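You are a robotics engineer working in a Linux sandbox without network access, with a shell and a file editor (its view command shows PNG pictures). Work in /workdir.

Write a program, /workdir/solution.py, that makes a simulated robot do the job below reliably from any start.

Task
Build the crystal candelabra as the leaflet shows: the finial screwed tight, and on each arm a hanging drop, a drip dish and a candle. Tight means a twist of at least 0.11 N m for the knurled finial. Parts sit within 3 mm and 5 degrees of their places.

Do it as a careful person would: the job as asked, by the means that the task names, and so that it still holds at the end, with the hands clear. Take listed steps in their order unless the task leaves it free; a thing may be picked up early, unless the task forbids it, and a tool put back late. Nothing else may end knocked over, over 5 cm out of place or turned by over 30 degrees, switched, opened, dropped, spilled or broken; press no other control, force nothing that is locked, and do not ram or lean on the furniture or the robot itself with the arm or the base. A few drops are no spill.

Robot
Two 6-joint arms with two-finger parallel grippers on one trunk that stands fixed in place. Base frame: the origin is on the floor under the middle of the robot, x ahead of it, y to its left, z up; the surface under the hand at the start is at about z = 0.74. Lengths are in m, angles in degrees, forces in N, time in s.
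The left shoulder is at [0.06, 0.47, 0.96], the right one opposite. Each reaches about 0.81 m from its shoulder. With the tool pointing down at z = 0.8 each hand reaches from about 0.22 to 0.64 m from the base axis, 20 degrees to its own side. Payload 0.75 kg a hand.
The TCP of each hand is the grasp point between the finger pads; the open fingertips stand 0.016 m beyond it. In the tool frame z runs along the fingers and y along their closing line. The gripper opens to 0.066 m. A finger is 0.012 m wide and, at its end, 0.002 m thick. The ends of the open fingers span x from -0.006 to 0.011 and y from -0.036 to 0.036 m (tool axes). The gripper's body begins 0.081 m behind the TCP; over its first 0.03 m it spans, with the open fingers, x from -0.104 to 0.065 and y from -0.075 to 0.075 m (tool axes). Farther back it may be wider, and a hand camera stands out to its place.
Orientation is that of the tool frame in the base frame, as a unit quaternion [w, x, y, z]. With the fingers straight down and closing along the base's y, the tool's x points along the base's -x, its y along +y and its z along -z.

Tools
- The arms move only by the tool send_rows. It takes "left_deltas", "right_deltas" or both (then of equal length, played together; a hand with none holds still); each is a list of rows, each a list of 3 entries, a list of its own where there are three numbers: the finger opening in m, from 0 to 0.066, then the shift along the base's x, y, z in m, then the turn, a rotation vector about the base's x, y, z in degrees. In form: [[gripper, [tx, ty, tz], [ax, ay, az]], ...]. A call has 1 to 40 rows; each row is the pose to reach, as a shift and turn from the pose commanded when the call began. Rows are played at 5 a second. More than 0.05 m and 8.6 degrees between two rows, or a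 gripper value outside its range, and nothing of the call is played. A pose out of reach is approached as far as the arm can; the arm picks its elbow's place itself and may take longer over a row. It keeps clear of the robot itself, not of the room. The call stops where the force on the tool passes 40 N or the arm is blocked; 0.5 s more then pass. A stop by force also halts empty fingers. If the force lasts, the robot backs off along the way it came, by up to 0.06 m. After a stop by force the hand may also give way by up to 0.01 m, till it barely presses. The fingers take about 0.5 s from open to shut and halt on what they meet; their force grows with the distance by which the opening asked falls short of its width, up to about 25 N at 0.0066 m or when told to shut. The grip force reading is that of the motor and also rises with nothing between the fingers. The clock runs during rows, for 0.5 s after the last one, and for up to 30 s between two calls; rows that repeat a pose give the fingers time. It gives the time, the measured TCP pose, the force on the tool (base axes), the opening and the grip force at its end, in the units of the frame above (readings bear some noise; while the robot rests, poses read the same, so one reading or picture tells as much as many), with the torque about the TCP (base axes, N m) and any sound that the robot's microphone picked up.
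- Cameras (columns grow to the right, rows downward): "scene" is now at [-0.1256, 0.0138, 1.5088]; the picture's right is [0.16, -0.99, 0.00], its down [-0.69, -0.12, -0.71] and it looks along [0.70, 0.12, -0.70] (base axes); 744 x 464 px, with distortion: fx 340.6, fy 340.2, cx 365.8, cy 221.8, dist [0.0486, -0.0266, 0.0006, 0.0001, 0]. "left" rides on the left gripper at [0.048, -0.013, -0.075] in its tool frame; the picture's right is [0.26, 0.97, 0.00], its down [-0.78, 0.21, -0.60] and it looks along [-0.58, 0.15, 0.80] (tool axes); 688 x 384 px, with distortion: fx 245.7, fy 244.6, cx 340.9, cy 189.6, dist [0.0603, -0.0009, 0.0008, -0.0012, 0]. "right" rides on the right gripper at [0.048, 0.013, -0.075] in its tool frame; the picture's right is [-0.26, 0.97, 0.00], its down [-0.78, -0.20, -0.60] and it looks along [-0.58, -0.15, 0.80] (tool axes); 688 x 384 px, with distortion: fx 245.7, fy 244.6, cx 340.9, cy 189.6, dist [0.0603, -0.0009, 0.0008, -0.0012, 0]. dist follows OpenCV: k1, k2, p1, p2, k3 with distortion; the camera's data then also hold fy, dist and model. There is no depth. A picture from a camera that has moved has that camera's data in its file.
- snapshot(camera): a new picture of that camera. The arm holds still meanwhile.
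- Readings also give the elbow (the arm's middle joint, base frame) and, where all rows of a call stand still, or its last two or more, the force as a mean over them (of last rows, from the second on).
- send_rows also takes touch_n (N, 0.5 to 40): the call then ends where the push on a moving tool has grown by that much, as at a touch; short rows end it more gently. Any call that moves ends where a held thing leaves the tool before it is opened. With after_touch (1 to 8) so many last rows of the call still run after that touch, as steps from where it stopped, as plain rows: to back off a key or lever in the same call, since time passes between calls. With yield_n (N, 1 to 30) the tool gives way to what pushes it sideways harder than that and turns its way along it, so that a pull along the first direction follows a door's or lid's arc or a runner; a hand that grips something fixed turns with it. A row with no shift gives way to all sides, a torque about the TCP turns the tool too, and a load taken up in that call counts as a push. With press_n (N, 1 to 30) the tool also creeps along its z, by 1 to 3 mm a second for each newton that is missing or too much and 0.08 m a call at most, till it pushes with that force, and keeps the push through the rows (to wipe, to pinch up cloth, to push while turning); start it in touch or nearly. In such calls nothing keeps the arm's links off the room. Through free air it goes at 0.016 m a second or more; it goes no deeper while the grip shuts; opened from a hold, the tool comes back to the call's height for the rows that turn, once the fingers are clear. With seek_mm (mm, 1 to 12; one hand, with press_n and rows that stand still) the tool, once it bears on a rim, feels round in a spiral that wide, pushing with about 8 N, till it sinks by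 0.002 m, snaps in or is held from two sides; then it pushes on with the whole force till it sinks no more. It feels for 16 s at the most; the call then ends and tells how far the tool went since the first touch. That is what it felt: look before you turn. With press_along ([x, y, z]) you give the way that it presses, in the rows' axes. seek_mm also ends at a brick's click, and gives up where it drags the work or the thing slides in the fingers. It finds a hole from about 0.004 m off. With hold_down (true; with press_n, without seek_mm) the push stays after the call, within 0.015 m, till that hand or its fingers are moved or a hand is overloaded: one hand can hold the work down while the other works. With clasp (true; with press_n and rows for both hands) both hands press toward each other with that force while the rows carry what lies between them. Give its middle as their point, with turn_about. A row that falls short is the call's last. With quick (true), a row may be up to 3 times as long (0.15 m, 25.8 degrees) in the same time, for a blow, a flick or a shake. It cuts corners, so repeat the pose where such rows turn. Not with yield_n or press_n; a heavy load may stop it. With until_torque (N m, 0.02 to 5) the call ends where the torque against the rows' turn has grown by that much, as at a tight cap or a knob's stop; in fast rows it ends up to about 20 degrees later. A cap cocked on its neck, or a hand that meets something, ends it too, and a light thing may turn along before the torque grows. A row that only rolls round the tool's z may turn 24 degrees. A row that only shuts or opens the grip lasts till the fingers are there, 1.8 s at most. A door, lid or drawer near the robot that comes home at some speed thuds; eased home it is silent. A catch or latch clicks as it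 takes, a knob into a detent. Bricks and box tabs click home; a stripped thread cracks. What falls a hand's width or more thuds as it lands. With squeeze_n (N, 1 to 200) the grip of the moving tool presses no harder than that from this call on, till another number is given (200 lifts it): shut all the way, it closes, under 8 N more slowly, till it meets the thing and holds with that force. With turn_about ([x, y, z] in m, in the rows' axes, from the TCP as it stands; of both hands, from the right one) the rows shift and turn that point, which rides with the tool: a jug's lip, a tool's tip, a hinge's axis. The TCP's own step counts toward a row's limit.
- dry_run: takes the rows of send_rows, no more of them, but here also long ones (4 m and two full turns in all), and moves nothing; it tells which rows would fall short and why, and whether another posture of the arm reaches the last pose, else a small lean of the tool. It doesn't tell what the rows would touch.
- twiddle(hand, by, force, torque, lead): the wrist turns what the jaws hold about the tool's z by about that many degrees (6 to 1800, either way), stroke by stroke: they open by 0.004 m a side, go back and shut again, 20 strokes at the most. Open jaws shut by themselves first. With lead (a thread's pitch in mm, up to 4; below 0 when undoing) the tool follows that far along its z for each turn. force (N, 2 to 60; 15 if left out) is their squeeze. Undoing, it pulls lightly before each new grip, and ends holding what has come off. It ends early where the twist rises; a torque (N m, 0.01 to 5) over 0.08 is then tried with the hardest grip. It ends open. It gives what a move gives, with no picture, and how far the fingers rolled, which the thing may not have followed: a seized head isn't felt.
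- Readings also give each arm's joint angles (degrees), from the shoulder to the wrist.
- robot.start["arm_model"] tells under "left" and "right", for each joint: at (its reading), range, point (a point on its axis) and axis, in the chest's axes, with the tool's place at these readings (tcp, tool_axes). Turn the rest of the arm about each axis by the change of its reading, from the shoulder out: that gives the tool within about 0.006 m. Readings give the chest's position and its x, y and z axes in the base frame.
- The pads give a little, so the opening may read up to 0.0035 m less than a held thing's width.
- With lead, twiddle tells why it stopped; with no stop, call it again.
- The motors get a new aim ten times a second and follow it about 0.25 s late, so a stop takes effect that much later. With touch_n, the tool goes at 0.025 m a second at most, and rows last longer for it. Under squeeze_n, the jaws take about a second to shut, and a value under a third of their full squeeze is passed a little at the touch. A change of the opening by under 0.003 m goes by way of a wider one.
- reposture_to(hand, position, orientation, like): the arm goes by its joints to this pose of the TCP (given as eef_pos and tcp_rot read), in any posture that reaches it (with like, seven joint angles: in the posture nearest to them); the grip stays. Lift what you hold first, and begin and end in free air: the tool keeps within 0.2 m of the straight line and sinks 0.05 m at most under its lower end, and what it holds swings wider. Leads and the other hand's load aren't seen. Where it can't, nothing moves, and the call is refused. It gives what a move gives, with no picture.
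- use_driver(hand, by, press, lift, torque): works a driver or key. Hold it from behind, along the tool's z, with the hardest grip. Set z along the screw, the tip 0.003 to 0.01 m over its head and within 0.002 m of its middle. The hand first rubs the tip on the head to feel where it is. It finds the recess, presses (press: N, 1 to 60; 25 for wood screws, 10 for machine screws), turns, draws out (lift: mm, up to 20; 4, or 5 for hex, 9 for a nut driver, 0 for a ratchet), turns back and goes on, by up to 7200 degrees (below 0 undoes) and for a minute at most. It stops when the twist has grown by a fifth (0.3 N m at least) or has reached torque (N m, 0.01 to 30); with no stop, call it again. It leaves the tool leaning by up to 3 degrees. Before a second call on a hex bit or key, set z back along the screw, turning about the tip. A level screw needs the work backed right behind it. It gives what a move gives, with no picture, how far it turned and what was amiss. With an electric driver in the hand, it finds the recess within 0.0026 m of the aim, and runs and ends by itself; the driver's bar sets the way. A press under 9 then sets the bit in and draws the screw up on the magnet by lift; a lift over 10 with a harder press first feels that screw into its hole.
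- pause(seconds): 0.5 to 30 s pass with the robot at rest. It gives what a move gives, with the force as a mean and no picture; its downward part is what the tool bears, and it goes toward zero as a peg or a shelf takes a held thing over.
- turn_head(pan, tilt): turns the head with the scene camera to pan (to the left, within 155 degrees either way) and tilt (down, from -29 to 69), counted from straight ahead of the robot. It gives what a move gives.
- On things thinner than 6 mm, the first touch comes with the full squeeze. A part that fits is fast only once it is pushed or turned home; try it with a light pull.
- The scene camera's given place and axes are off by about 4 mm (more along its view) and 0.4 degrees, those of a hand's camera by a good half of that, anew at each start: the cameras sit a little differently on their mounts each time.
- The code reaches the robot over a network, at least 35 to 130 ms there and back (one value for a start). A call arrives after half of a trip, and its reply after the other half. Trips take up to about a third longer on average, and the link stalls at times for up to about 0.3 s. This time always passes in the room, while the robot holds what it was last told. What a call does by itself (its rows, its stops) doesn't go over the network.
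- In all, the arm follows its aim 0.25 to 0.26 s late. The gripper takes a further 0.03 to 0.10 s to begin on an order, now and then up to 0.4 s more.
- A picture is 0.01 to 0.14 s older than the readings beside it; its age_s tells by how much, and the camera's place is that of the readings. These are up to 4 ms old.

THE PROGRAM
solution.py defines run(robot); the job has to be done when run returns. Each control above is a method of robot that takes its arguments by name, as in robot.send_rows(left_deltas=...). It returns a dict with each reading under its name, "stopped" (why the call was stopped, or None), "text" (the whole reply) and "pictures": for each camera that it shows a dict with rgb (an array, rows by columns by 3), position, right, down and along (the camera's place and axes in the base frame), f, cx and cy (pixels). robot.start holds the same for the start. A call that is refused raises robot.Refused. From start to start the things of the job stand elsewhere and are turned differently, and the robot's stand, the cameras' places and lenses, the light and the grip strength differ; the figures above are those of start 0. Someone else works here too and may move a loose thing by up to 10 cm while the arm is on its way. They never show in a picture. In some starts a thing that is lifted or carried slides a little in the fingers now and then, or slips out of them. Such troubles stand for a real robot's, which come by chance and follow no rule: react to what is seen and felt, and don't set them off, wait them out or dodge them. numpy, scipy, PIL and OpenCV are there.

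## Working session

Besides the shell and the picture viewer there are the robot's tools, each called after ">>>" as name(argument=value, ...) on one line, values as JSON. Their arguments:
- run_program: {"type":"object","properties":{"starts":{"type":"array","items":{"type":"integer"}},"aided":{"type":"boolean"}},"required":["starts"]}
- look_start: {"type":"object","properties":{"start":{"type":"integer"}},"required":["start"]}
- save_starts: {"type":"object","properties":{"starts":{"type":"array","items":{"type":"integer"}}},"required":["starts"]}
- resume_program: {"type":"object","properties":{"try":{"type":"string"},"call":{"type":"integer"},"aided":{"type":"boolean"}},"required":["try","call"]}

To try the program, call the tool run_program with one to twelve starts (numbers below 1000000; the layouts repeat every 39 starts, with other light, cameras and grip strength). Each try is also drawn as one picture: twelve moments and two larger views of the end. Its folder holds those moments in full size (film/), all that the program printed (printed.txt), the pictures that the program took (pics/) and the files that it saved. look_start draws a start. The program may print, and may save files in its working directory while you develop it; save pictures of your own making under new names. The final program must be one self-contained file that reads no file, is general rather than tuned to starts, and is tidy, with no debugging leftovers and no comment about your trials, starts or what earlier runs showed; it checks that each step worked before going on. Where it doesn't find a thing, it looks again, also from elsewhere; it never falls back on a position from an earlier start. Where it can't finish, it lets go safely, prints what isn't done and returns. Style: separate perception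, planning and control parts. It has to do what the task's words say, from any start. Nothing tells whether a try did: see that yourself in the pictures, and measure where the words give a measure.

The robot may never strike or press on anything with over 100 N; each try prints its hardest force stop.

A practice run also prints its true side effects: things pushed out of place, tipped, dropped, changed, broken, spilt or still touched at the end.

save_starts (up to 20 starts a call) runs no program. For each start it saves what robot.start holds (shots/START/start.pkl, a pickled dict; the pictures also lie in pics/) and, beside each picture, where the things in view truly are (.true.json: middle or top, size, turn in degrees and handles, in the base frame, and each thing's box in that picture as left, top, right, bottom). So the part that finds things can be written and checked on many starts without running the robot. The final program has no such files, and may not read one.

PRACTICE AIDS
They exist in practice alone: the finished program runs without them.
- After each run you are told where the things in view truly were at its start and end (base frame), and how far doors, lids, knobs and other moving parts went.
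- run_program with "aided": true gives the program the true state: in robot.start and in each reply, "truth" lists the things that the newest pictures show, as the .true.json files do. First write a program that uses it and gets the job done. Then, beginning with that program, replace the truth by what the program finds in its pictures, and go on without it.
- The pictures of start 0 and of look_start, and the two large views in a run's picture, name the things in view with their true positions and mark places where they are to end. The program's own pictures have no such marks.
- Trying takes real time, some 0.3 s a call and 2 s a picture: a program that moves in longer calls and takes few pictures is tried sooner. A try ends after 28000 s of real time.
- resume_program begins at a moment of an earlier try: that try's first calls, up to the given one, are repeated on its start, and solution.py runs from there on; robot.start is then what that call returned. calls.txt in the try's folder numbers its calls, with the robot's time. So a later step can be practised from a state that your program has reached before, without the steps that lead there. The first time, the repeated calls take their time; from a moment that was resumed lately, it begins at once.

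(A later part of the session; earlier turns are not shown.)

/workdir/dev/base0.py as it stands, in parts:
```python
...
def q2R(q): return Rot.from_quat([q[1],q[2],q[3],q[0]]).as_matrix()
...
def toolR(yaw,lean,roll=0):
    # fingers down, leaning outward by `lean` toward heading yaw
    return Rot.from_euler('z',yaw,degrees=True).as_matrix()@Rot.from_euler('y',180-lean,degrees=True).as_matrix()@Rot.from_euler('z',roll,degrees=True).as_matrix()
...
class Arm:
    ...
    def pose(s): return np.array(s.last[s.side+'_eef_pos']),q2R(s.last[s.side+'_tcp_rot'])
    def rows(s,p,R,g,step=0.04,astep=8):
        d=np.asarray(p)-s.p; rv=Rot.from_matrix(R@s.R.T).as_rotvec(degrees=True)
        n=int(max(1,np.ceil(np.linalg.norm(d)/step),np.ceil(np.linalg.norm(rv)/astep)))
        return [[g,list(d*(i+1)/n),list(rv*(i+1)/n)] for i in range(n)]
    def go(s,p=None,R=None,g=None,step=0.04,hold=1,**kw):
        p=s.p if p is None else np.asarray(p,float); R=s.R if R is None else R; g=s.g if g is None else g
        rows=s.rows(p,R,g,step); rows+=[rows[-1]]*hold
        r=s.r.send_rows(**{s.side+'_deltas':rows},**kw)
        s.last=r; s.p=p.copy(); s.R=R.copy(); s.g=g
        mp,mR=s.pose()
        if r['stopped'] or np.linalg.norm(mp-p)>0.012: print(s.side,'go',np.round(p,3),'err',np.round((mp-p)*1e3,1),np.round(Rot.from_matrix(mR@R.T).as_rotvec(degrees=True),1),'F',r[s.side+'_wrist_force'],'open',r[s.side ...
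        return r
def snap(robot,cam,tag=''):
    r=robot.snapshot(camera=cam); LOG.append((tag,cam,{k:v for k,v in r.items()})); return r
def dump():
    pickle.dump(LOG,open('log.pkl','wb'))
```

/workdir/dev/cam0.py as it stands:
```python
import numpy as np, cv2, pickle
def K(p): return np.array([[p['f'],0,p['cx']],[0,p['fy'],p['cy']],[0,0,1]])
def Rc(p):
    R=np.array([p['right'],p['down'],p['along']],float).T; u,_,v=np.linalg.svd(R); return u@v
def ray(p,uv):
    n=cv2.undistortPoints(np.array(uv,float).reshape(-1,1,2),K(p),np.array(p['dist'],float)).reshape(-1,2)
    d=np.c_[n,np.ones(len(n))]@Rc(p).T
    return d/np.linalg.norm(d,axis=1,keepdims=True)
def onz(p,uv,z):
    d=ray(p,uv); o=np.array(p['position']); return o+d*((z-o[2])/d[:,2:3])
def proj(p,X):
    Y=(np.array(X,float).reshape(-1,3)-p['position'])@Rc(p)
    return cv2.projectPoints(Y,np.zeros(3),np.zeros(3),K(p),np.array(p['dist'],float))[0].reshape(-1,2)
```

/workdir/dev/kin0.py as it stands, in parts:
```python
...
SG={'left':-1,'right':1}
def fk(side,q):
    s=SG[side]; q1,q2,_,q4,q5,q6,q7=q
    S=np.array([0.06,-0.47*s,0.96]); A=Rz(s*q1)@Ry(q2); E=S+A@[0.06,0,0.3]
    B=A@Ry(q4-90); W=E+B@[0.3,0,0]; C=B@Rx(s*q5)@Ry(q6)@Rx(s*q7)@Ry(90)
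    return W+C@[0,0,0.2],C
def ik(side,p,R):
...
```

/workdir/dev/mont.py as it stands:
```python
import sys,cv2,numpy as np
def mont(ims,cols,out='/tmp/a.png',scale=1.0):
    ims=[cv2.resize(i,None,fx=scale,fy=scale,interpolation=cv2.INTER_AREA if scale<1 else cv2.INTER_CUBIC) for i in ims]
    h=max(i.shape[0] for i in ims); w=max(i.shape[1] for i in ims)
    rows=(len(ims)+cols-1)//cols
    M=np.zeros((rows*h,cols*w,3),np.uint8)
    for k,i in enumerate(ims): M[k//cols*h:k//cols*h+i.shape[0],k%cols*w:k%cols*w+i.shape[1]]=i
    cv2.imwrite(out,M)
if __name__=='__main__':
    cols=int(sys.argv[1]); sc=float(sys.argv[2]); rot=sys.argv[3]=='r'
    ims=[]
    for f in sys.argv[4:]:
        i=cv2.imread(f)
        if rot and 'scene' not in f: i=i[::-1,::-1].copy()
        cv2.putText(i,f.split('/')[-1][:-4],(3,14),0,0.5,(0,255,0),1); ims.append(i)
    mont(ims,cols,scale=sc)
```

View /tmp/a.png

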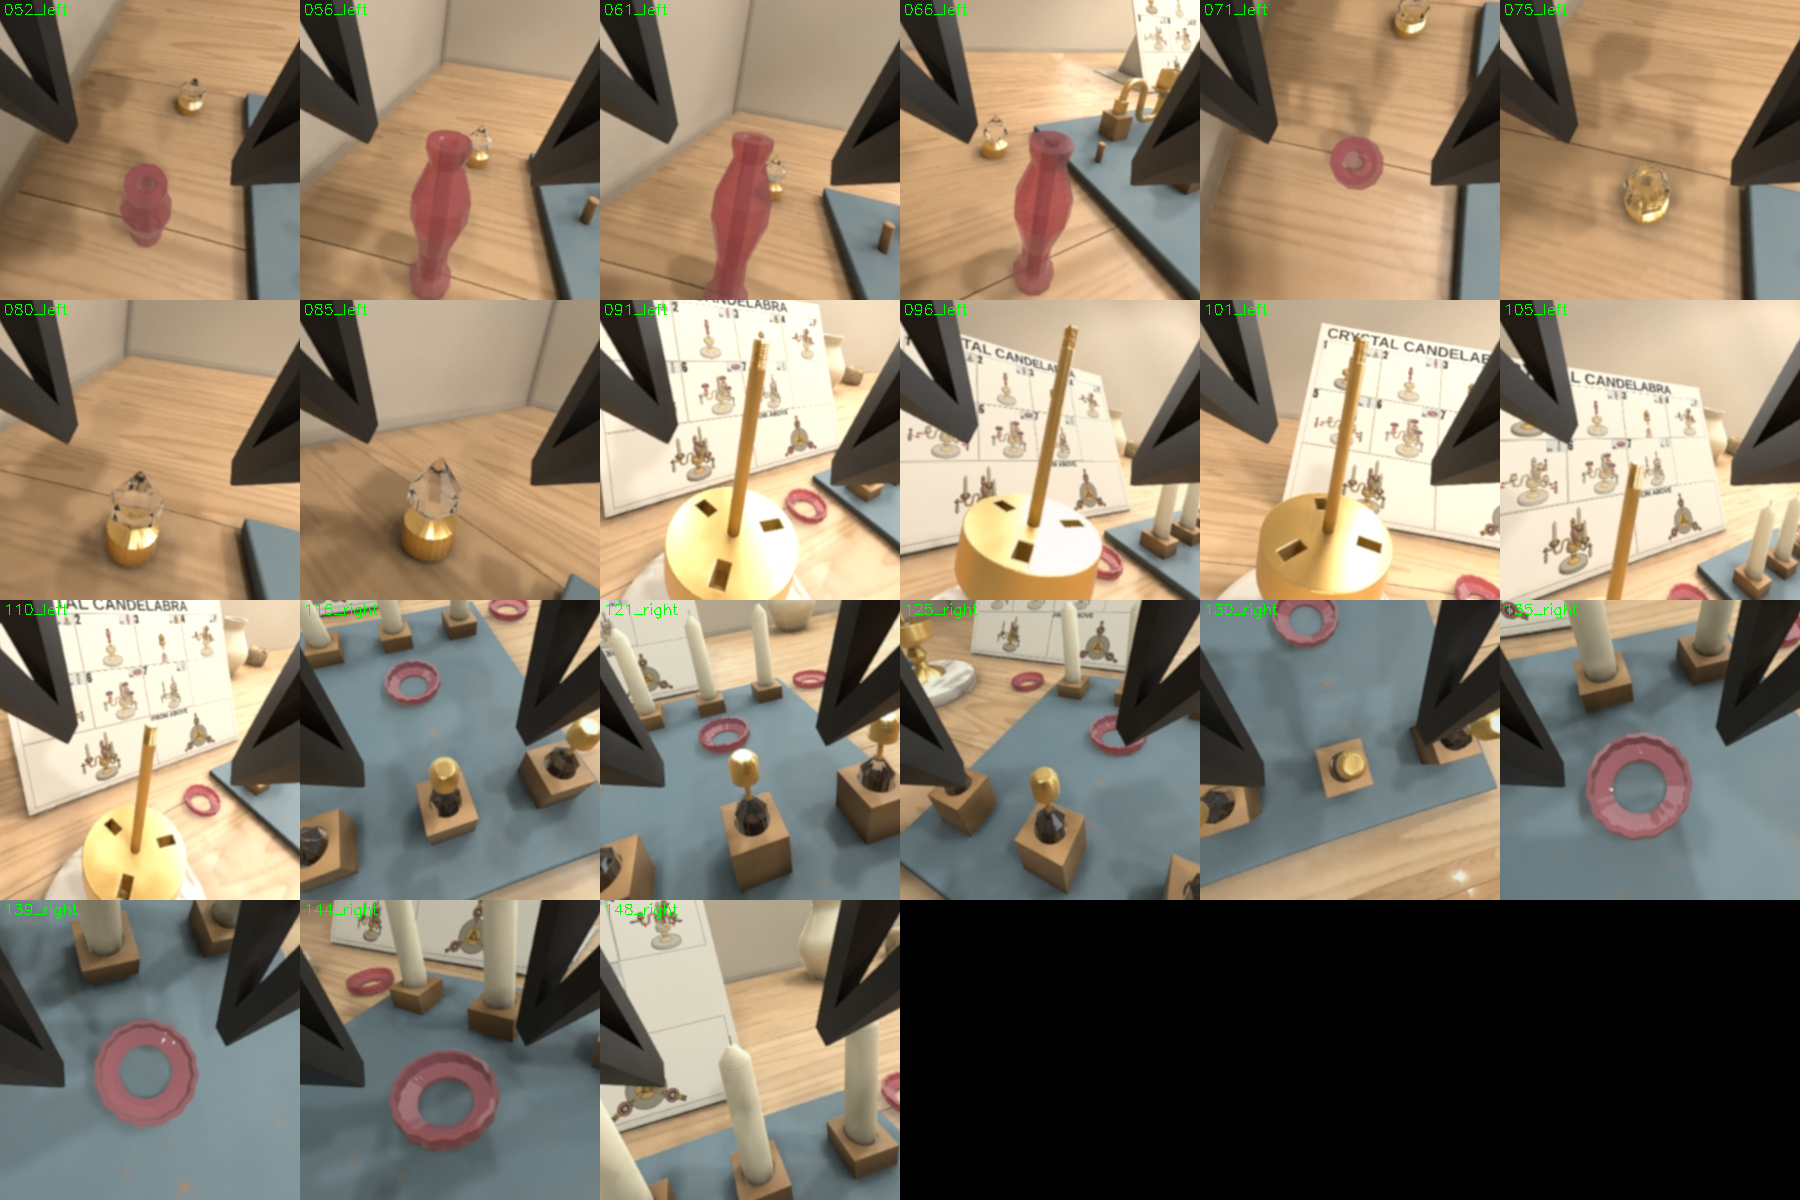

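```bash
cd /workdir && which gcc g++ cc clang; python3 -V; pip list 2>/dev/null | tail -n +3 | tr -s ' ' | tr '\n' ';'; python3 dev/mont.py 4 0.62 n $(for s in 3 5 8 12 14 15 16 19 22 24 27 28 29 31 34 36; do echo shots/$s/pics/000_scene.png; done)
```

```text
Python 3.13.15which: no gcc in (/usr/local/sbin:/usr/local/bin:/usr/sbin:/usr/bin:/sbin:/bin)
which: no g++ in (/usr/local/sbin:/usr/local/bin:/usr/sbin:/usr/bin:/sbin:/bin)
which: no cc in (/usr/local/sbin:/usr/local/bin:/usr/sbin:/usr/bin:/sbin:/bin)
which: no clang in (/usr/local/sbin:/usr/local/bin:/usr/sbin:/usr/bin:/sbin:/bin)
```

View /tmp/a.png

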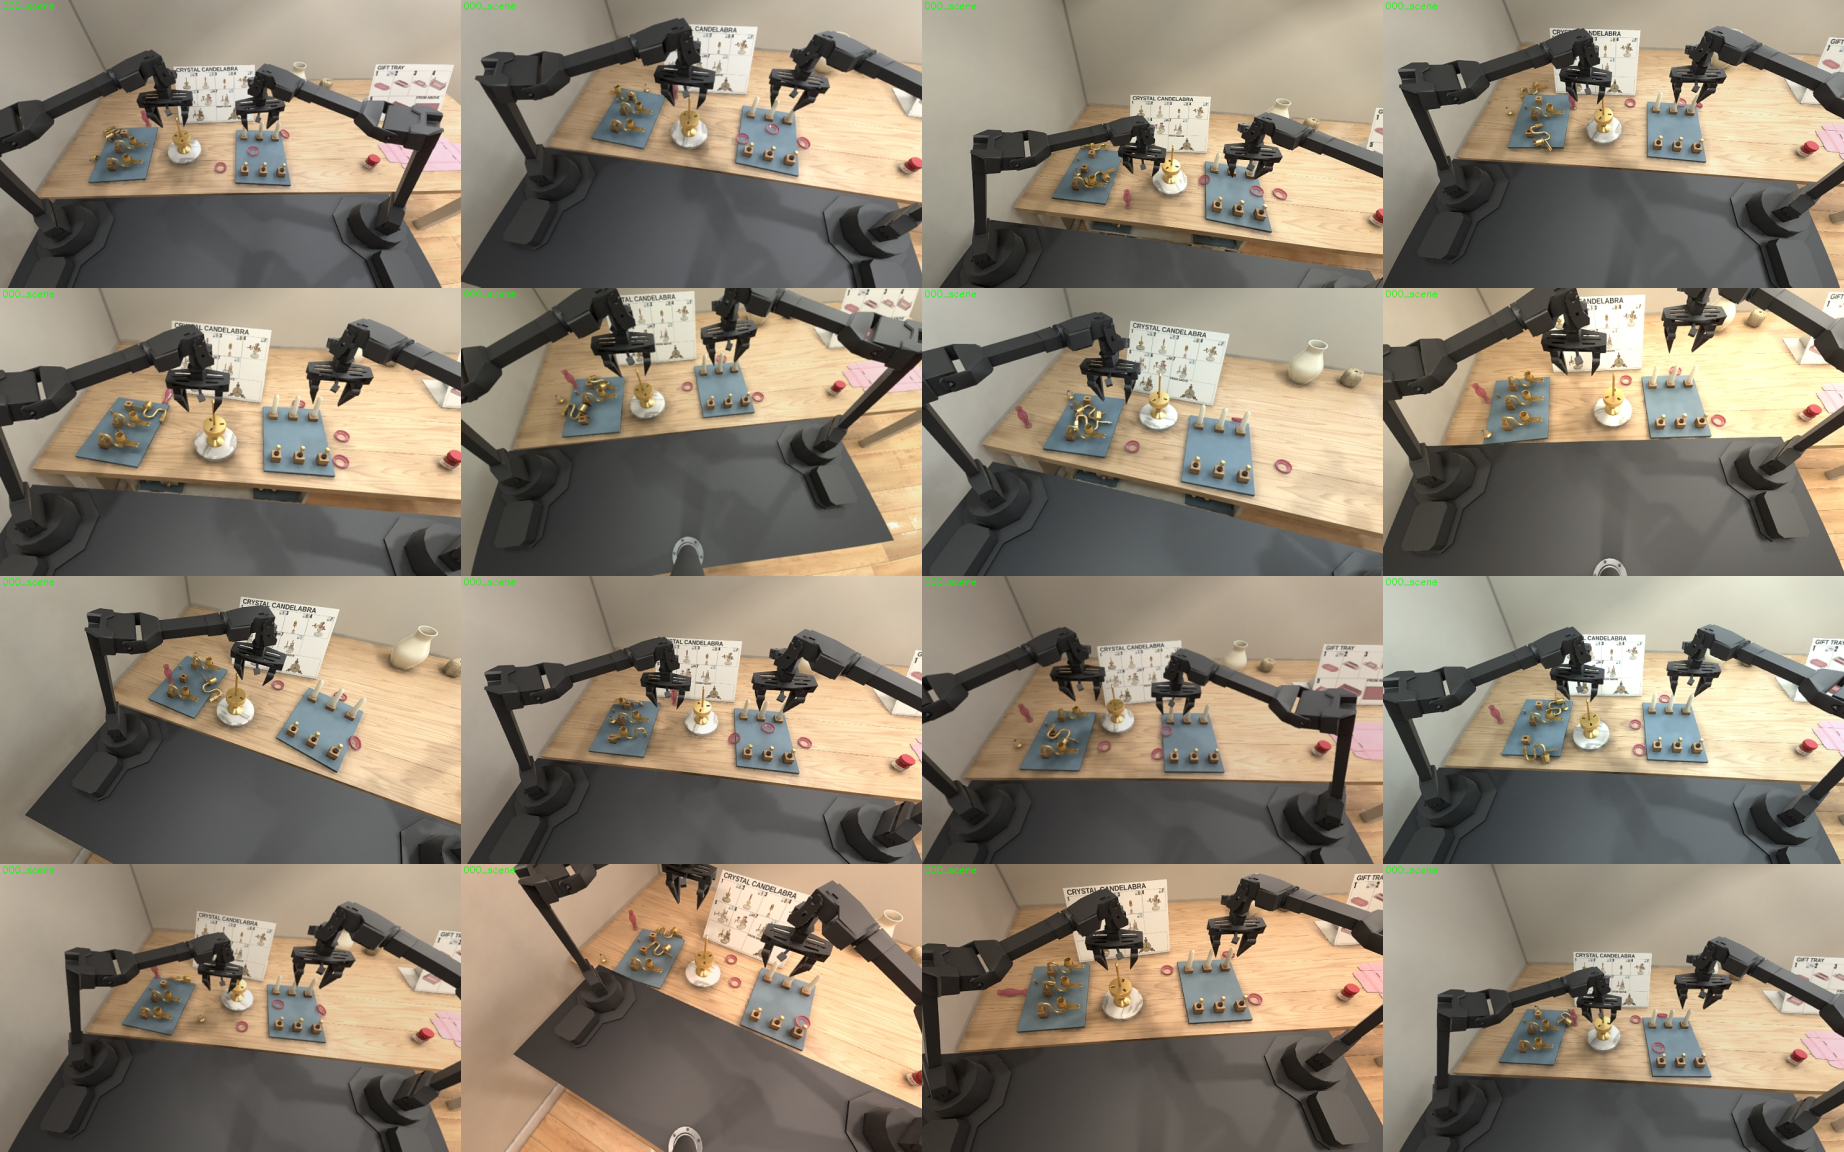

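```bash
cd /workdir
cat > dev/sfm.py <<'E'
import sys,pickle,cv2,numpy as np
sys.path.insert(0,'/workdir/dev')
from cam0 import *
from scipy.spatial.transform import Rotation as Rot
from scipy.optimize import least_squares
from scipy.sparse import lil_matrix
LOG=pickle.load(open(sys.argv[1]+'/log.pkl','rb'))
P=[r['pictures'][c] for t,c,r in LOG]
sift=cv2.SIFT_create(contrastThreshold=0.01)
F=[]
RES=0.001
gx,gy=np.meshgrid(np.arange(0.15,0.95,RES),np.arange(-0.7,0.8,RES)); G=np.stack([gx,gy,np.full_like(gx,0.74)],-1)
for p in P:
    Y=(G-p['position'])@Rc(p); z=np.maximum(Y[...,2],1e-3); x=Y[...,0]/z; y=Y[...,1]/z; r2=x*x+y*y; k=p['dist']
    s=1+k[0]*r2+k[1]*r2*r2; u=(x*s+2*k[2]*x*y+k[3]*(r2+2*x*x))*p['f']+p['cx']; v=(y*s+k[2]*(r2+2*y*y)+2*k[3]*x*y)*p['fy']+p['cy']
    ok=(Y[...,2]>0.02)&(r2<3)&(np.linalg.norm(Y,axis=-1)<(0.55 if p['f']<250 else 2)); u[~ok]=-9
    o=cv2.remap(p['rgb'],u.astype('f4'),v.astype('f4'),cv2.INTER_LINEAR).astype('f4')+1
    wood=(o[...,0]>o[...,2]*1.2)&(o[...,0]>90)&(o[...,1]<o[...,0]*0.93)&(o[...,2]>o[...,0]*0.42)
    m=cv2.erode(wood.astype('u1'),np.ones((11,11)))
    g=np.log(o.sum(-1)); g=cv2.GaussianBlur(g,(0,0),1)-cv2.GaussianBlur(g*wood,(0,0),6)/np.maximum(cv2.GaussianBlur(wood.astype('f4'),(0,0),6),1e-3)
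    g=np.clip(128+g*wood*1500,0,255).astype('u1')
    kp,de=sift.detectAndCompute(g,m)
    xy=np.array([k.pt for k in kp]).reshape(-1,2)
    F.append((xy,de,np.stack([cv2.remap(a.astype('f4'),xy[None,:,0].astype('f4'),xy[None,:,1].astype('f4'),1)[0] for a in (u,v)],1) if len(xy) else xy))
M=[]
for i in range(len(P)):
    for j in range(i):
        if len(F[i][0])<8 or len(F[j][0])<8: continue
        mm=[a for a,b in cv2.BFMatcher().knnMatch(F[i][1],F[j][1],2) if a.distance<0.85*b.distance and np.linalg.norm(F[i][0][a.queryIdx]-F[j][0][a.trainIdx])<70]
        if len(mm)<10: continue
        a=np.array([m.queryIdx for m in mm]); b=np.array([m.trainIdx for m in mm])
        H,inl=cv2.findHomography(F[i][0][a],F[j][0][b],cv2.RANSAC,1.5)
        if H is None or inl.sum()<12: continue
        inl=inl[:,0]>0; M.append((i,j,F[i][2][a[inl]],F[j][2][b[inl]]))
print([(i,j,len(a)) for i,j,a,b in M])
pickle.dump(M,open(sys.argv[1]+'/matches.pkl','wb'))
E
time python3 dev/sfm.py runs/005_start11
```

```text
[(1, 0, 15), (2, 1, 35), (3, 1, 44), (3, 2, 16), (4, 1, 16), (4, 2, 14), (4, 3, 15), (5, 1, 21), (5, 2, 12), (5, 3, 19), (6, 0, 15), (7, 6, 16), (8, 1, 18), (8, 2, 15), (8, 3, 14), (8, 5, 16), (9, 2, 16), (10, 2, 21), (10, 9, 18), (11, 10, 21), (12, 11, 40), (14, 4, 14), (14, 10, 25), (14, 11, 16), (15, 10, 13), (15, 14, 17), (16, 10, 22), (16, 14, 12), (17, 10, 33), (17, 14, 23), (19, 18, 66), (20, 18, 21), (20, 19, 12), (21, 18, 28), (21, 19, 19), (22, 18, 91), (22, 19, 41), (22, 20, 19), (22, 21, 31), (24, 23, 36), (26, 23, 32), (28, 27, 12), (30, 27, 35)]
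real	0m26.517s
user	0m36.056s
sys	0m2.831s
```

```bash
cd /workdir && cat > dev/rec.py <<'E'
class Rec:
    def __init__(s,r): s._r=r; s.start=r.start; s.Refused=r.Refused; s.calls=[('start',{},r.start)]
    def __getattr__(s,n):
        def f(**k):
            out=getattr(s._r,n)(**k); s.calls.append((n,k,out)); return out
        return f
    def save(s): pickle.dump(s.calls,open('calls.pkl','wb'))
E
cat > dev/e3.py <<'E'
def look(robot,A,t,yaw,lean,d,tag,roll=0,off=0.0,up=0.06):
    R=toolR(yaw,lean,roll); p=np.array(t)-R@np.array([off,0,d])
    if ik(A.side,p,R) is None or ik(A.side,p+[0,0,up],R) is None: print('unreach',tag,yaw,lean); return
    A.go(p+[0,0,up],R,hold=0); A.go(p,R); snap(robot,A.side,tag); A.go(p+[0,0,up],R,hold=0)
def run(robot):
    robot=Rec(robot)
    L=Arm(robot,'left'); Rr=Arm(robot,'right')
    L.go([0.25,0.55,1.1],toolR(20,0)); r=Rr.go([0.25,-0.55,1.1],toolR(-20,0))
    robot.turn_head(pan=5,tilt=45)
    snap(robot,'scene','over')
    for t in ([0.401,0.273,0.77],[0.407,0.421,0.765]):
        for yaw,lean,d in [(0,-20,0.085),(0,0,0.085),(-70,-15,0.085),(70,-15,0.085),(-50,15,0.09),(0,25,0.10)]:
            look(robot,L,t,yaw,lean,d,'arm')
    L.go([0.35,0.3,1.0],toolR(-40,20))
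    for yaw,lean,d,z in [(-60,45,0.10,0.80),(-60,58,0.11,0.81),(-90,30,0.11,0.81)]:
        look(robot,L,[0.368,-0.024,z],yaw,lean,d,'stand',up=0.06)
    L.go([0.25,0.55,1.1],toolR(20,0))
    for yaw,lean,d,z in [(40,45,0.10,0.80),(60,58,0.11,0.81),(60,30,0.09,0.86),(60,15,0.11,0.90)]:
        look(robot,Rr,[0.368,-0.024,z],yaw,lean,d,'stand',up=0.06)
    Rr.go([0.4,-0.55,1.0],toolR(0,0)); Rr.go([0.42,-0.62,0.85],toolR(0,-20)); L.go([0.55,0.55,0.88],toolR(0,-15))
    for g in (0.066,0.045,0.028,0.012,0.0):
        Rr.go(g=g,hold=3); snap(robot,'right','fing'); L.go(g=g,hold=3); snap(robot,'left','fing')
    L.go([0.35,0.4,1.05],toolR(0,20),g=0.066); Rr.go([0.35,-0.4,1.05],toolR(0,20),g=0.066)
    rng=np.random.default_rng(0)
    for A in (L,Rr):
        for k in range(6):
            q=np.array([rng.uniform(-10,40),rng.uniform(-15,35),0,rng.uniform(45,80),rng.uniform(-40,40),rng.uniform(40,90),rng.uniform(-40,40)])
            p,R=fk(A.side,q)
            if p[2]<0.97 or abs(p[1])<0.1 or p[0]>0.7: continue
            A.go(p,R)
            for dq in [1,1,1,-0.5,-0.5,-0.5,-0.5,-0.5,-0.5,-0.5,-0.5,-0.5,-0.5,0.3,0.3,0.3,0.3,0.3,0.3,0.3,0.3,0.3,0.3,0.3]:
                q=q+dq*np.array([1,1,0,1,1,1,1]); A.go(*fk(A.side,q),hold=0)
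        A.go([0.25,-0.5*SG[A.side],1.1],toolR(0,0))
    robot.save()
E
sed -i "s/np.linalg.norm(mp-p)>0.012/np.linalg.norm(mp-p)>0.04/" dev/base0.py
cat dev/base0.py dev/kin0.py dev/rec.py dev/e3.py > solution.py
```

```text
(no output)
```

>>> run_program(starts=[0], aided=true)

```text
start 0: the program ran to its end; ended at 359 s after 355 calls; force stops 1, the hardest at 53 N; side effects: none; picture: runs/006_start0/film.png
truly, at the start (base frame, m): candelabra stand middle [0.368, -0.024, 0.858], turned 82.0 degrees; scroll arm middle [0.3, 0.235, 0.804], turned -84.0 degrees; crystal drop middle [0.274, -0.226, 0.794], turned -90.0 degrees; pink drip dish middle [0.457, -0.478, 0.747], turned 10.0 degrees; cream candle middle [0.485, -0.225, 0.815], turned -90.0 degrees; scroll arm middle [0.407, 0.421, 0.759], turned -167.0 degrees; crystal drop middle [0.276, -0.306, 0.794], turned -90.0 degrees; pink drip dish middle [0.534, -0.093, 0.747], turned -167.0 degrees; cream candle middle [0.485, -0.305, 0.815], turned -90.0 degrees; scroll arm middle [0.401, 0.273, 0.77], turned -134.0 degrees; crystal drop middle [0.276, -0.386, 0.794], turned -90.0 degrees; pink drip dish middle [0.549, -0.424, 0.755], turned -41.0 degrees; cream candle middle [0.485, -0.385, 0.815], turned -90.0 degrees; pink glass column middle [0.564, 0.353, 0.792], turned -92.0 degrees; knurled finial middle [0.304, 0.501, 0.765], turned -176.0 degrees; candle board middle [0.385, -0.305, 0.764], turned -90.0 degrees
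truly, at the end (base frame, m): candelabra stand middle [0.368, -0.024, 0.857], turned 82.0 degrees; scroll arm middle [0.3, 0.235, 0.804], turned -84.0 degrees; crystal drop middle [0.274, -0.226, 0.794], turned -90.0 degrees; pink drip dish middle [0.457, -0.478, 0.747], turned 10.0 degrees; cream candle middle [0.485, -0.225, 0.815], turned -90.0 degrees; scroll arm middle [0.407, 0.421, 0.759], turned -167.0 degrees; crystal drop middle [0.276, -0.306, 0.794], turned -90.0 degrees; pink drip dish middle [0.534, -0.093, 0.747], turned -167.0 degrees; cream candle middle [0.485, -0.305, 0.815], turned -90.0 degrees; scroll arm middle [0.401, 0.273, 0.77], turned -134.0 degrees; crystal drop middle [0.276, -0.386, 0.794], turned -90.0 degrees; pink drip dish middle [0.549, -0.424, 0.755], turned -41.0 degrees; cream candle middle [0.485, -0.385, 0.815], turned -90.0 degrees; pink glass column middle [0.564, 0.353, 0.792], turned -92.0 degrees; knurled finial middle [0.304, 0.501, 0.765], turned -176.0 degrees; arm board middle [0.396, 0.281, 0.764], turned -84.0 degrees
[-80.5 -35.9  71.9] [ 11.7 -51.1  12.5] F [-10.7, 1.8, -1.5] open 0.0655 None []
right go [ 0.626 -0.545  0.984] err [-81.4 -37.6  70.3] [ 11.9 -50.7  13.2] F [-10.2, 2.5, 0.0] open 0.0655 None []
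right go [ 0.628 -0.551  0.993] err [-81.2 -38.2  71. ] [ 11.7 -50.6  13.7] F [-11.5, 2.7, -1.0] open 0.0655 None []
right go [ 0.63  -0.557  1.003] err [-81.6 -37.   69.2] [ 11.6 -50.4  14.7] F [-9.7, 3.7, -0.7] open 0.0655 None []
right go [ 0.632 -0.563  1.012] err [-81.9 -37.5  68.1] [ 11.7 -50.2  15.5] F [-8.9, 2.6, -0.5] open 0.0655 None []
right go [ 0.634 -0.569  1.021] err [-81.4 -37.1  69.4] [ 11.6 -50.2  16.3] F [-10.4, 3.8, -0.9] open 0.0655 None []
right go [ 0.636 -0.576  1.031] err [-81.4 -38.   69.9] [ 10.9 -49.7  17.2] F [-9.6, 2.6, 0.5] open 0.0655 None []
right go [ 0.637 -0.582  1.041] err [-80.7 -38.1  71.5] [ 10.4 -49.7  18. ] F [-8.4, 2.5, 0.5] open 0.0655 None []
right go [ 0.638 -0.588  1.05 ] err [-80.9 -36.4  69.6] [ 10.7 -49.2  18.8] F [-9.5, 4.1, -1.1] open 0.0655 None []
right go [ 0.639 -0.594  1.06 ] err [-79.5 -36.1  71.9] [ 10.4 -49.3  20. ] F [-11.8, 5.4, -1.5] open 0.0655 None []
right go [ 0.638 -0.59   1.054] err [-78.2 -38.8  78.5] [ 10.  -50.2  19.8] F [-2.0, 0.0, 1.1] open 0.0655 None []
right go [ 0.638 -0.587  1.048] err [-77.4 -39.1  80.6] [ 10.4 -50.6  19.3] F [0.3, -0.4, 1.9] open 0.0655 None []
right go [ 0.637 -0.583  1.043] err [-77.3 -40.   79.6] [ 10.2 -50.6  18.4] F [1.6, -1.7, 2.6] open 0.0655 None []
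right go [ 0.636 -0.579  1.037] err [-77.1 -39.2  79. ] [ 10.6 -50.7  17.9] F [2.6, 0.5, 1.0] open 0.0655 None []
right go [ 0.636 -0.576  1.031] err [-77.3 -38.9  77.7] [ 10.9 -50.9  17.5] F [2.1, -0.3, 0.1] open 0.0655 None []
right go [ 0.635 -0.572  1.025] err [-77.8 -39.8  77.2] [ 10.7 -50.9  16.9] F [2.8, -1.3, 2.8] open 0.0655 None []
right go [ 0.634 -0.568  1.019] err [-76.7 -40.   78.5] [ 11.1 -51.   16.4] F [2.9, -1.5, 1.6] open 0.0655 None []
right go [ 0.633 -0.565  1.014] err [-77.4 -39.8  77.4] [ 11.1 -51.3  16.2] F [4.2, 0.0, 1.7] open 0.0655 None []
right go [ 0.632 -0.561  1.008] err [-77.  -40.4  77.8] [ 11.6 -51.2  15.4] F [2.4, 0.0, 1.4] open 0.0655 None []
right go [ 0.63  -0.557  1.003] err [-76.5 -40.   78.6] [ 11.4 -51.6  15.1] F [3.3, -0.7, 1.1] open 0.0655 None []
right go [ 0.629 -0.554  0.997] err [-76.4 -39.2  77.6] [ 11.2 -51.6  14.8] F [3.9, -0.9, 2.0] open 0.0655 None []
right go [ 0.25 -0.5   1.1 ] err [-64.1 -38.9  75.9] [ 34.  -41.  -16.3] F [1.9, 5.8, -8.8] open 0.0655 None []
```

```bash
cd /workdir; head -5 runs/006_start0/printed.txt | cut -c1-250; python3 - <<'E'
import pickle
exec(open('/workdir/dev/base0.py').read()); exec(open('/workdir/dev/kin0.py').read())
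C=pickle.load(open('runs/006_start0/calls.pkl','rb'))
for i,(n,k,o) in enumerate(C):
    if o['stopped']: print(i,o['stopped'],o['right_eef_pos'],o['right_joint angles'],'|',o['text'][:300].split('\n')[0:2], C[i-1][2]['right_joint angles'])
print([k for k in C[-1][2]])
np.set_printoptions(suppress=True,linewidth=200,precision=2)
p=np.array(C[0][2]['left_eef_pos']); R=q2R(C[0][2]['left_tcp_rot']); cnt=0
for i,(n,k,o) in enumerate(C):
    if n=='send_rows' and 'left_deltas' in k:
        g,d,rv=k['left_deltas'][-1]; p=p+d; R=Rot.from_rotvec(rv,degrees=True).as_matrix()@R
        qc=ik('left',p,R); q=np.array(o['left_joint angles'])
        if len(k['left_deltas'])==1 and qc is not None:
            cnt+=1
            if cnt<27: print(i,qc[[0,1,3,4,5,6]],(q-qc)[[0,1,3,4,5,6]],o['left_wrist_force'])
E
```

```text
unreach stand -60 58
right go [ 0.346 -0.063  0.998] err [-30.9 -27.1 -82.7] [ 14.2 -10.4 -11.4] F [-1.0, 0.9, -3.8] open 0.0661 None []
right go [ 0.346 -0.063  0.938] err [-28.  -22.6 -62.6] [ 16.8 -11.1 -11.4] F [2.6, 1.6, 6.1] open 0.0661 None []
right go [ 0.346 -0.063  0.998] err [-30.2 -27.9 -82.9] [ 14.2 -10.8 -10.8] F [-0.1, 1.3, -2.5] open 0.0661 None []
right go [ 0.354 -0.049  1.066] err [ -38.2  -40.9 -147. ] [ 25.7 -18.4 -11.2] F [1.4, -1.0, -4.0] open 0.0661 None []
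80 stopped in row 6 (right hand): the force on the tool passed its limit at 53 N (the readings are from after the stop); the commanded pose is now the measured one [0.3764, -0.6329, 0.7625] [-28.3, 20.1, 0.0, 134.4, 18.4, 6.0, -37.1] | ['time: 102.0', 'left_eef_pos: [0.25, 0.5501, 1.1113]'] [-23.5, -7.5, 0.0, 147.9, 41.0, 7.5, -52.4]
['stopped', 'text', 'time', 'left_eef_pos', 'left_tcp_rot', 'left_wrist_force', 'left_torque', 'left_opening', 'left_grasp_force', 'left_joint angles', 'left_elbow', 'right_eef_pos', 'right_tcp_rot', 'right_wrist_force', 'right_torque', 'right_opening', 'right_grasp_force', 'right_joint angles', 'right_elbow', 'right hand out of reach, approached as far as the arm can', "right joints allow a turn about the tool's z of", 'chest position', 'chest axes', 'head pan, tilt', 'stops so far', 'truth', 'pictures']
105 [ 22.85  -0.51  47.43 -37.68  81.66  34.02] [-0.65  1.61 -4.43  1.18  0.24 -2.22] [1.2, 1.1, 5.4]
106 [ 23.85   0.49  48.43 -36.68  82.66  35.02] [-0.85  1.11 -3.63  1.18 -0.16 -2.32] [0.4, -0.5, 4.9]
107 [ 24.85   1.49  49.43 -35.68  83.66  36.02] [-0.75  1.31 -4.13  0.98  0.24 -2.42] [0.9, 0.7, 4.2]
108 [ 24.35   0.99  48.93 -36.18  83.16  35.52] [-0.65  1.81 -3.23  1.58  0.34 -2.22] [3.5, -2.9, 4.1]
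109 [ 23.85   0.49  48.43 -36.68  82.66  35.02] [-0.45  2.31 -3.73  1.48  0.74 -2.32] [-1.2, -0.5, -2.2]
110 [ 23.35  -0.01  47.93 -37.18  82.16  34.52] [-0.35  2.81 -3.73  1.48  0.84 -2.02] [-3.5, 0.2, -8.4]
111 [ 22.85  -0.51  47.43 -37.68  81.66  34.02] [-0.25  3.21 -3.63  1.28  0.74 -2.02] [0.9, -0.9, -5.3]
112 [ 22.35  -1.01  46.93 -38.18  81.16  33.52] [-0.35  3.41 -4.03  1.58  0.84 -2.32] [0.1, -0.6, -6.5]
113 [ 21.85  -1.51  46.43 -38.68  80.66  33.02] [-0.55  3.01 -3.83  1.78  0.64 -2.32] [7.6, -4.1, 9.6]
114 [ 21.35  -2.01  45.93 -39.18  80.16  32.52] [-0.45  2.91 -3.63  1.78  0.44 -2.12] [8.4, -4.6, 12.8]
115 [ 20.85  -2.51  45.43 -39.68  79.66  32.02] [-0.65  2.71 -3.43  1.98  0.14 -2.22] [9.1, -5.9, 15.1]
116 [ 20.35  -3.01  44.93 -40.18  79.16  31.52] [-0.65  3.11 -4.33  2.28  0.64 -2.82] [0.3, -1.2, -4.3]
117 [ 19.85  -3.51  44.43 -40.68  78.66  31.02] [-0.75  3.61 -4.93  2.28  0.94 -2.82] [-0.7, -0.2, -7.8]
118 [ 20.15  -3.21  44.73 -40.38  78.96  31.32] [-0.85  3.21 -5.23  1.88  0.64 -3.02] [8.4, -1.5, 12.0]
119 [ 20.45  -2.91  45.03 -40.08  79.26  31.62] [-0.65  2.91 -5.03  1.38  0.94 -2.72] [-3.9, 2.5, -13.0]
120 [ 20.75  -2.61  45.33 -39.78  79.56  31.92] [-0.65  2.61 -5.03  1.28  0.64 -2.92] [7.0, -0.8, 11.6]
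121 [ 21.05  -2.31  45.63 -39.48  79.86  32.22] [-0.75  2.31 -5.13  1.68  0.54 -2.92] [5.1, -0.7, 8.0]
122 [ 21.35  -2.01  45.93 -39.18  80.16  32.52] [-0.55  2.01 -4.63  1.38  0.54 -2.42] [-2.9, 2.2, -6.6]
123 [ 21.65  -1.71  46.23 -38.88  80.46  32.82] [-0.75  1.71 -4.63  1.68  0.54 -2.42] [0.5, -0.9, 4.7]
124 [ 21.95  -1.41  46.53 -38.58  80.76  33.12] [-0.55  2.01 -5.03  1.38  0.84 -2.62] [0.7, 0.8, 4.3]
125 [ 22.25  -1.11  46.83 -38.28  81.06  33.42] [-0.65  1.81 -4.93  1.08  0.74 -2.62] [-1.5, 1.5, 1.2]
126 [ 22.55  -0.81  47.13 -37.98  81.36  33.72] [-0.65  1.51 -4.53  1.28  0.44 -2.52] [2.1, -0.6, 6.1]
127 [ 22.85  -0.51  47.43 -37.68  81.66  34.02] [-0.75  1.41 -4.33  1.08  0.24 -2.32] [-1.3, 1.7, 2.8]
128 [ 23.15  -0.21  47.73 -37.38  81.96  34.32] [-0.75  1.31 -4.33  1.28  0.44 -2.42] [0.5, 1.0, 4.5]
130 [ 21.33  22.47  65.03  35.81  81.79 -38.78] [-0.83  0.13 -1.63  1.39  1.51  0.08] [-5.3, 2.5, -0.6]
131 [ 22.33  23.47  66.03  36.81  82.79 -37.78] [-0.93  0.13 -1.73  1.39  1.61 -0.02] [-3.7, 2.2, 0.8]
```

```bash
cd /workdir && python3 - <<'E'
import pickle
exec(open('/workdir/dev/base0.py').read()); exec(open('/workdir/dev/kin0.py').read())
C=pickle.load(open('runs/006_start0/calls.pkl','rb'))
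np.set_printoptions(suppress=True,linewidth=200,precision=2)
P={s:[np.array(C[0][2][s+'_eef_pos']),q2R(C[0][2][s+'_tcp_rot'])] for s in SG}
cnt=0
for i,(n,k,o) in enumerate(C):
  for s in SG:
    if n=='send_rows' and s+'_deltas' in k:
        g,d,rv=k[s+'_deltas'][-1]; P[s]=[P[s][0]+d,Rot.from_rotvec(rv,degrees=True).as_matrix()@P[s][1]]
        qc=ik(s,*P[s]); q=np.array(o[s+'_joint angles'])
        ex=[l for l in o['text'].split('\n') if not l.startswith(('time','left_','right_','chest','head','truth')) and 'allow a turn' not in l]
        if (ex or 40<i<80) and cnt<28: cnt+=1; print(i,s,None if qc is None else qc[[0,1,3,4,5,6]],None if qc is None else (q-qc)[[0,1,3,4,5,6]],[e[:200] for e in ex])
print(C[5][2]['truth'][:2])
E
```

```text
41 left [ -3.12   9.81 109.12  14.9   67.77  60.4 ] [ 0.32 -0.21 -0.32 -0.6   0.83  0.3 ] []
42 left [ -3.12  16.23 113.32  16.38  57.55  57.19] [ 0.32 -2.33  0.48 -0.48  0.25  0.81] []
44 left [ -3.12   9.81 109.12  14.9   67.77  60.4 ] [ 0.32 -0.11  0.68 -0.3  -0.17  0.4 ] []
45 left [ -1.63  -3.11 124.82  15.39  49.88 -60.72] [-0.97  0.71 -1.72  1.21  3.62 -0.88] []
46 left [ -1.63   4.58 129.61  19.27  37.95 -66.07] [-0.97 -1.08 -1.51  0.73  3.85 -1.33] []
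48 left [ -1.63  -3.11 124.82  15.39  49.88 -60.72] [-1.17  1.01 -0.82  1.41  2.82 -1.78] []
49 left [ 12.54 -15.59 139.69 -10.03  31.82  19.95] [-1.34 -1.01 -0.79  3.83  1.78 -4.95] []
50 left [ 12.54  -5.66 145.   -18.29  17.    28.95] [-1.04 -3.14 -0.4   7.09  2.1  -8.15] []
52 left [ 12.54 -15.59 139.69 -10.03  31.82  19.95] [-1.04 -0.81  0.01  3.33  1.38 -4.05] []
53 left [ 27.94 -15.23 120.16   4.97  55.58 -14.16] [-1.24 -1.17 -0.56  1.83  1.82 -1.74] []
54 left [ 56.94  12.18 111.97  11.3   11.09 -13.26] [-0.94 -1.48  0.13  6.8   2.61 -7.34] []
55 left [ 56.94  19.48 115.12  78.66   2.2  -80.82] [ -0.74  -1.38  -0.62 -14.76   2.7   14.02] []
57 left [ 56.94  12.18 111.97  11.3   11.09 -13.26] [-0.84  0.92  0.03  8.5   1.61 -8.94] []
58 left [ 47.74  22.02  82.88  24.38  54.53 -52.94] [-0.54 -0.02 -1.18  1.42  2.57 -0.36] []
59 left [ 47.74  25.97  88.65  27.97  45.8  -58.51] [-0.54 -0.37 -1.45  1.03  3.2  -0.69] []
61 left [ 47.74  22.02  82.88  24.38  54.53 -52.94] [-0.64  2.08 -1.18  1.42  2.67 -0.76] []
62 left [-22.83 -28.43 109.3    0.    99.13  -2.83] [-1.27 -0.07 -1.7   1.6   1.37 -1.17] []
63 right [ 64.83   7.75 118.41 -57.09  20.71  73.44] [-0.03 -0.55  1.49 -1.51 -0.11  1.66] []
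64 right [ 64.83  15.66 121.66 -88.53  17.28 106.58] [-0.13 -0.76  0.54 -1.97 -0.08  1.82] []
66 right [ 64.83   7.75 118.41 -57.09  20.71  73.44] [-0.13  1.45  1.39 -1.71 -0.61  1.16] []
67 right [  51.04    3.54  134.04  153.14   17.   -158.94] [   8.76    2.66   -7.94 -249.14   -8.4   263.14] ["right hand out of reach, approached as far as the arm can: row 2 (row 2: the arm can't take that pose from this posture; short by 0.008 m and 6.0 degrees)"]
68 right [  51.04   14.49  136.03  164.25   29.13 -170.94] [   8.76   -1.29   -6.53 -311.25  -13.83  326.74] []
70 right [  51.04    3.54  134.04  153.14   17.   -158.94] [   8.86    2.56   -6.44 -253.14   -8.4   265.94] []
71 right [53.69  9.22 95.33  4.41 45.69 -8.56] [  6.11  -3.22  31.17 -90.61 -37.39 102.26] ["right hand out of reach, approached as far as the arm can: row 1 (row 1: the arm can't take that pose from this posture; short by 0.019 m and 6.0 degrees)"]
72 right [ 53.69  13.04 102.13   5.49  35.11  -9.97] [   5.91   -0.04   26.57 -150.39  -21.31  163.37] []
74 right [53.69  9.22 95.33  4.41 45.69 -8.56] [  5.91  -3.32  31.27 -92.11 -37.49 102.96] []
75 right [54.57 21.33 60.66  1.41 83.08 -5.42] [  5.03 -15.83  64.64 -69.71 -74.58  81.22] ["right hand out of reach, approached as far as the arm can: row 1 (row 1: the arm can't take that pose from this posture; short by 0.03 m and 7.0 degrees)"]
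76 right [54.57 20.82 72.93  1.48 71.32 -5.72] [   5.03   -8.32   54.27 -136.28  -59.72  148.92] []
[{'name': 'candelabra stand', 'centre': [0.368, -0.024, 0.857], 'size': [0.16, 0.16, 0.235], 'yaw': 82.0, 'tilt': 0, 'foot_top_z': [0.74, 0.975]}, {'name': 'scroll arm', 'centre': [0.3, 0.235, 0.804], 'size': [0.145, 0.038, 0.081], 'yaw': -84.0, 'tilt': 3, 'foot_top_z': [0.76, 0.849]}]
```

```bash
cd /workdir && cat > dev/jarm.py <<'E'
J=[0,1,3,4,5,6]
def q7(q): return np.insert(np.asarray(q,float),2,0)
class JArm:
    def __init__(s,robot,side):
        s.r=robot; s.side=side; s.last=robot.start; s.g=0.066
        s.q=ik(side,np.array(robot.start[side+'_eef_pos']),q2R(robot.start[side+'_tcp_rot']))[J]
    def meas(s): return np.array(s.last[s.side+'_joint angles'])[J]
    def play(s,qs,g=None,**kw):
        s.g=s.g if g is None else g
        p0,R0=fk(s.side,q7(s.q)); rows=[]
        for q in qs:
            p,R=fk(s.side,q7(q)); rows.append([s.g,list(p-p0),list(Rot.from_matrix(R@R0.T).as_rotvec(degrees=True))])
        s.last=s.r.send_rows(**{s.side+'_deltas':rows},**kw); s.q=np.array(qs[-1],float)
        s.r.calls[-1][1]['q']=np.array(qs)
        ex=[l for l in s.last['text'].split('\n') if not l.startswith(('time','left_','right_','chest','head','truth','stops so')) and 'allow a turn' not in l]
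        if ex or s.last['stopped']: print(len(s.r.calls),s.last['stopped'],ex)
        return s.last
    def goq(s,q,g=None,hold=0,step=5.0,**kw):
        q=np.asarray(q,float); n=1
        while True:
            qs=[s.q+(q-s.q)*(i/n) for i in range(n+1)]; P=[fk(s.side,q7(a)) for a in qs]
            if all(np.linalg.norm(a[0]-b[0])<0.008*step and Rot.from_matrix(a[1]@b[1].T).magnitude()<np.radians(1.6*step) for a,b in zip(P,P[1:])) and np.abs(q-s.q).max()/n<2*step: break
            n+=1
        return s.play(qs[1:]+[q]*hold,g,**kw)
    def go(s,p,R,**kw): return s.goq(ik(s.side,p,R)[J],**kw)
E
cat > dev/e4.py <<'E'
def run(robot):
    robot=Rec(robot)
    L=JArm(robot,'left'); A=JArm(robot,'right')
    L.go([0.25,0.55,1.1],toolR(20,0))
    for q in ([-10,5,95,0,60,0],[-10,28,60,0,60,0]):
        q=np.array(q,float)
        A.goq(q)
        for i in range(3): robot.pause(seconds=0.7)
        for dq in [1]*2+[-0.4]*9+[0.4]*9:
            q=q+dq; A.goq(q)
        for i in range(2): robot.pause(seconds=0.7)
        for dq in [-4,4,-1.5,1.5]:
            q=q+dq; A.goq(q); robot.pause(seconds=0.7); A.goq(q); A.goq(q,hold=2)
    robot.save()
E
cat dev/base0.py dev/kin0.py dev/rec.py dev/jarm.py dev/e4.py > solution.py
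```

```text
(no output)
```

>>> run_program(starts=[1])

```text
start 1: the program ran to its end; ended at 86 s after 85 calls; force stops 0; side effects: none; picture: runs/007_start1/film.png
truly, at the start (base frame, m): candelabra stand middle [0.493, 0.16, 0.857], turned 178.0 degrees; scroll arm middle [0.338, 0.339, 0.804], turned -90.0 degrees; crystal drop middle [0.315, -0.157, 0.794], turned -92.0 degrees; pink drip dish middle [0.614, -0.348, 0.747], turned -38.0 degrees; cream candle middle [0.525, -0.164, 0.815], turned -92.0 degrees; scroll arm middle [0.414, 0.311, 0.77], turned -55.0 degrees; crystal drop middle [0.313, -0.237, 0.794], turned -92.0 degrees; pink drip dish middle [0.421, -0.437, 0.747], turned -48.0 degrees; cream candle middle [0.522, -0.244, 0.815], turned -92.0 degrees; scroll arm middle [0.538, 0.34, 0.804], turned -90.0 degrees; crystal drop middle [0.31, -0.317, 0.794], turned -92.0 degrees; pink drip dish middle [0.306, -0.392, 0.747], turned 156.0 degrees; cream candle middle [0.519, -0.324, 0.815], turned -92.0 degrees; pink glass column middle [0.651, 0.364, 0.756], turned -84.0 degrees; knurled finial middle [0.471, 0.533, 0.765], turned 104.0 degrees; candle board middle [0.422, -0.24, 0.764], turned -92.0 degrees
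truly, at the end (base frame, m): candelabra stand middle [0.493, 0.16, 0.857], turned 178.0 degrees; scroll arm middle [0.338, 0.339, 0.804], turned -90.0 degrees; crystal drop middle [0.315, -0.157, 0.794], turned -92.0 degrees; pink drip dish middle [0.614, -0.348, 0.747], turned -38.0 degrees; cream candle middle [0.525, -0.164, 0.815], turned -92.0 degrees; scroll arm middle [0.414, 0.311, 0.77], turned -55.0 degrees; crystal drop middle [0.313, -0.237, 0.794], turned -92.0 degrees; pink drip dish middle [0.421, -0.437, 0.747], turned -48.0 degrees; cream candle middle [0.522, -0.244, 0.815], turned -92.0 degrees; scroll arm middle [0.538, 0.34, 0.804], turned -90.0 degrees; crystal drop middle [0.31, -0.317, 0.794], turned -92.0 degrees; pink drip dish middle [0.306, -0.392, 0.747], turned 156.0 degrees; cream candle middle [0.519, -0.324, 0.815], turned -92.0 degrees; pink glass column middle [0.651, 0.364, 0.756], turned -84.0 degrees; knurled finial middle [0.471, 0.533, 0.765], turned 104.0 degrees; round vase middle [0.95, -0.56, 0.835], turned 110.0 degrees
```

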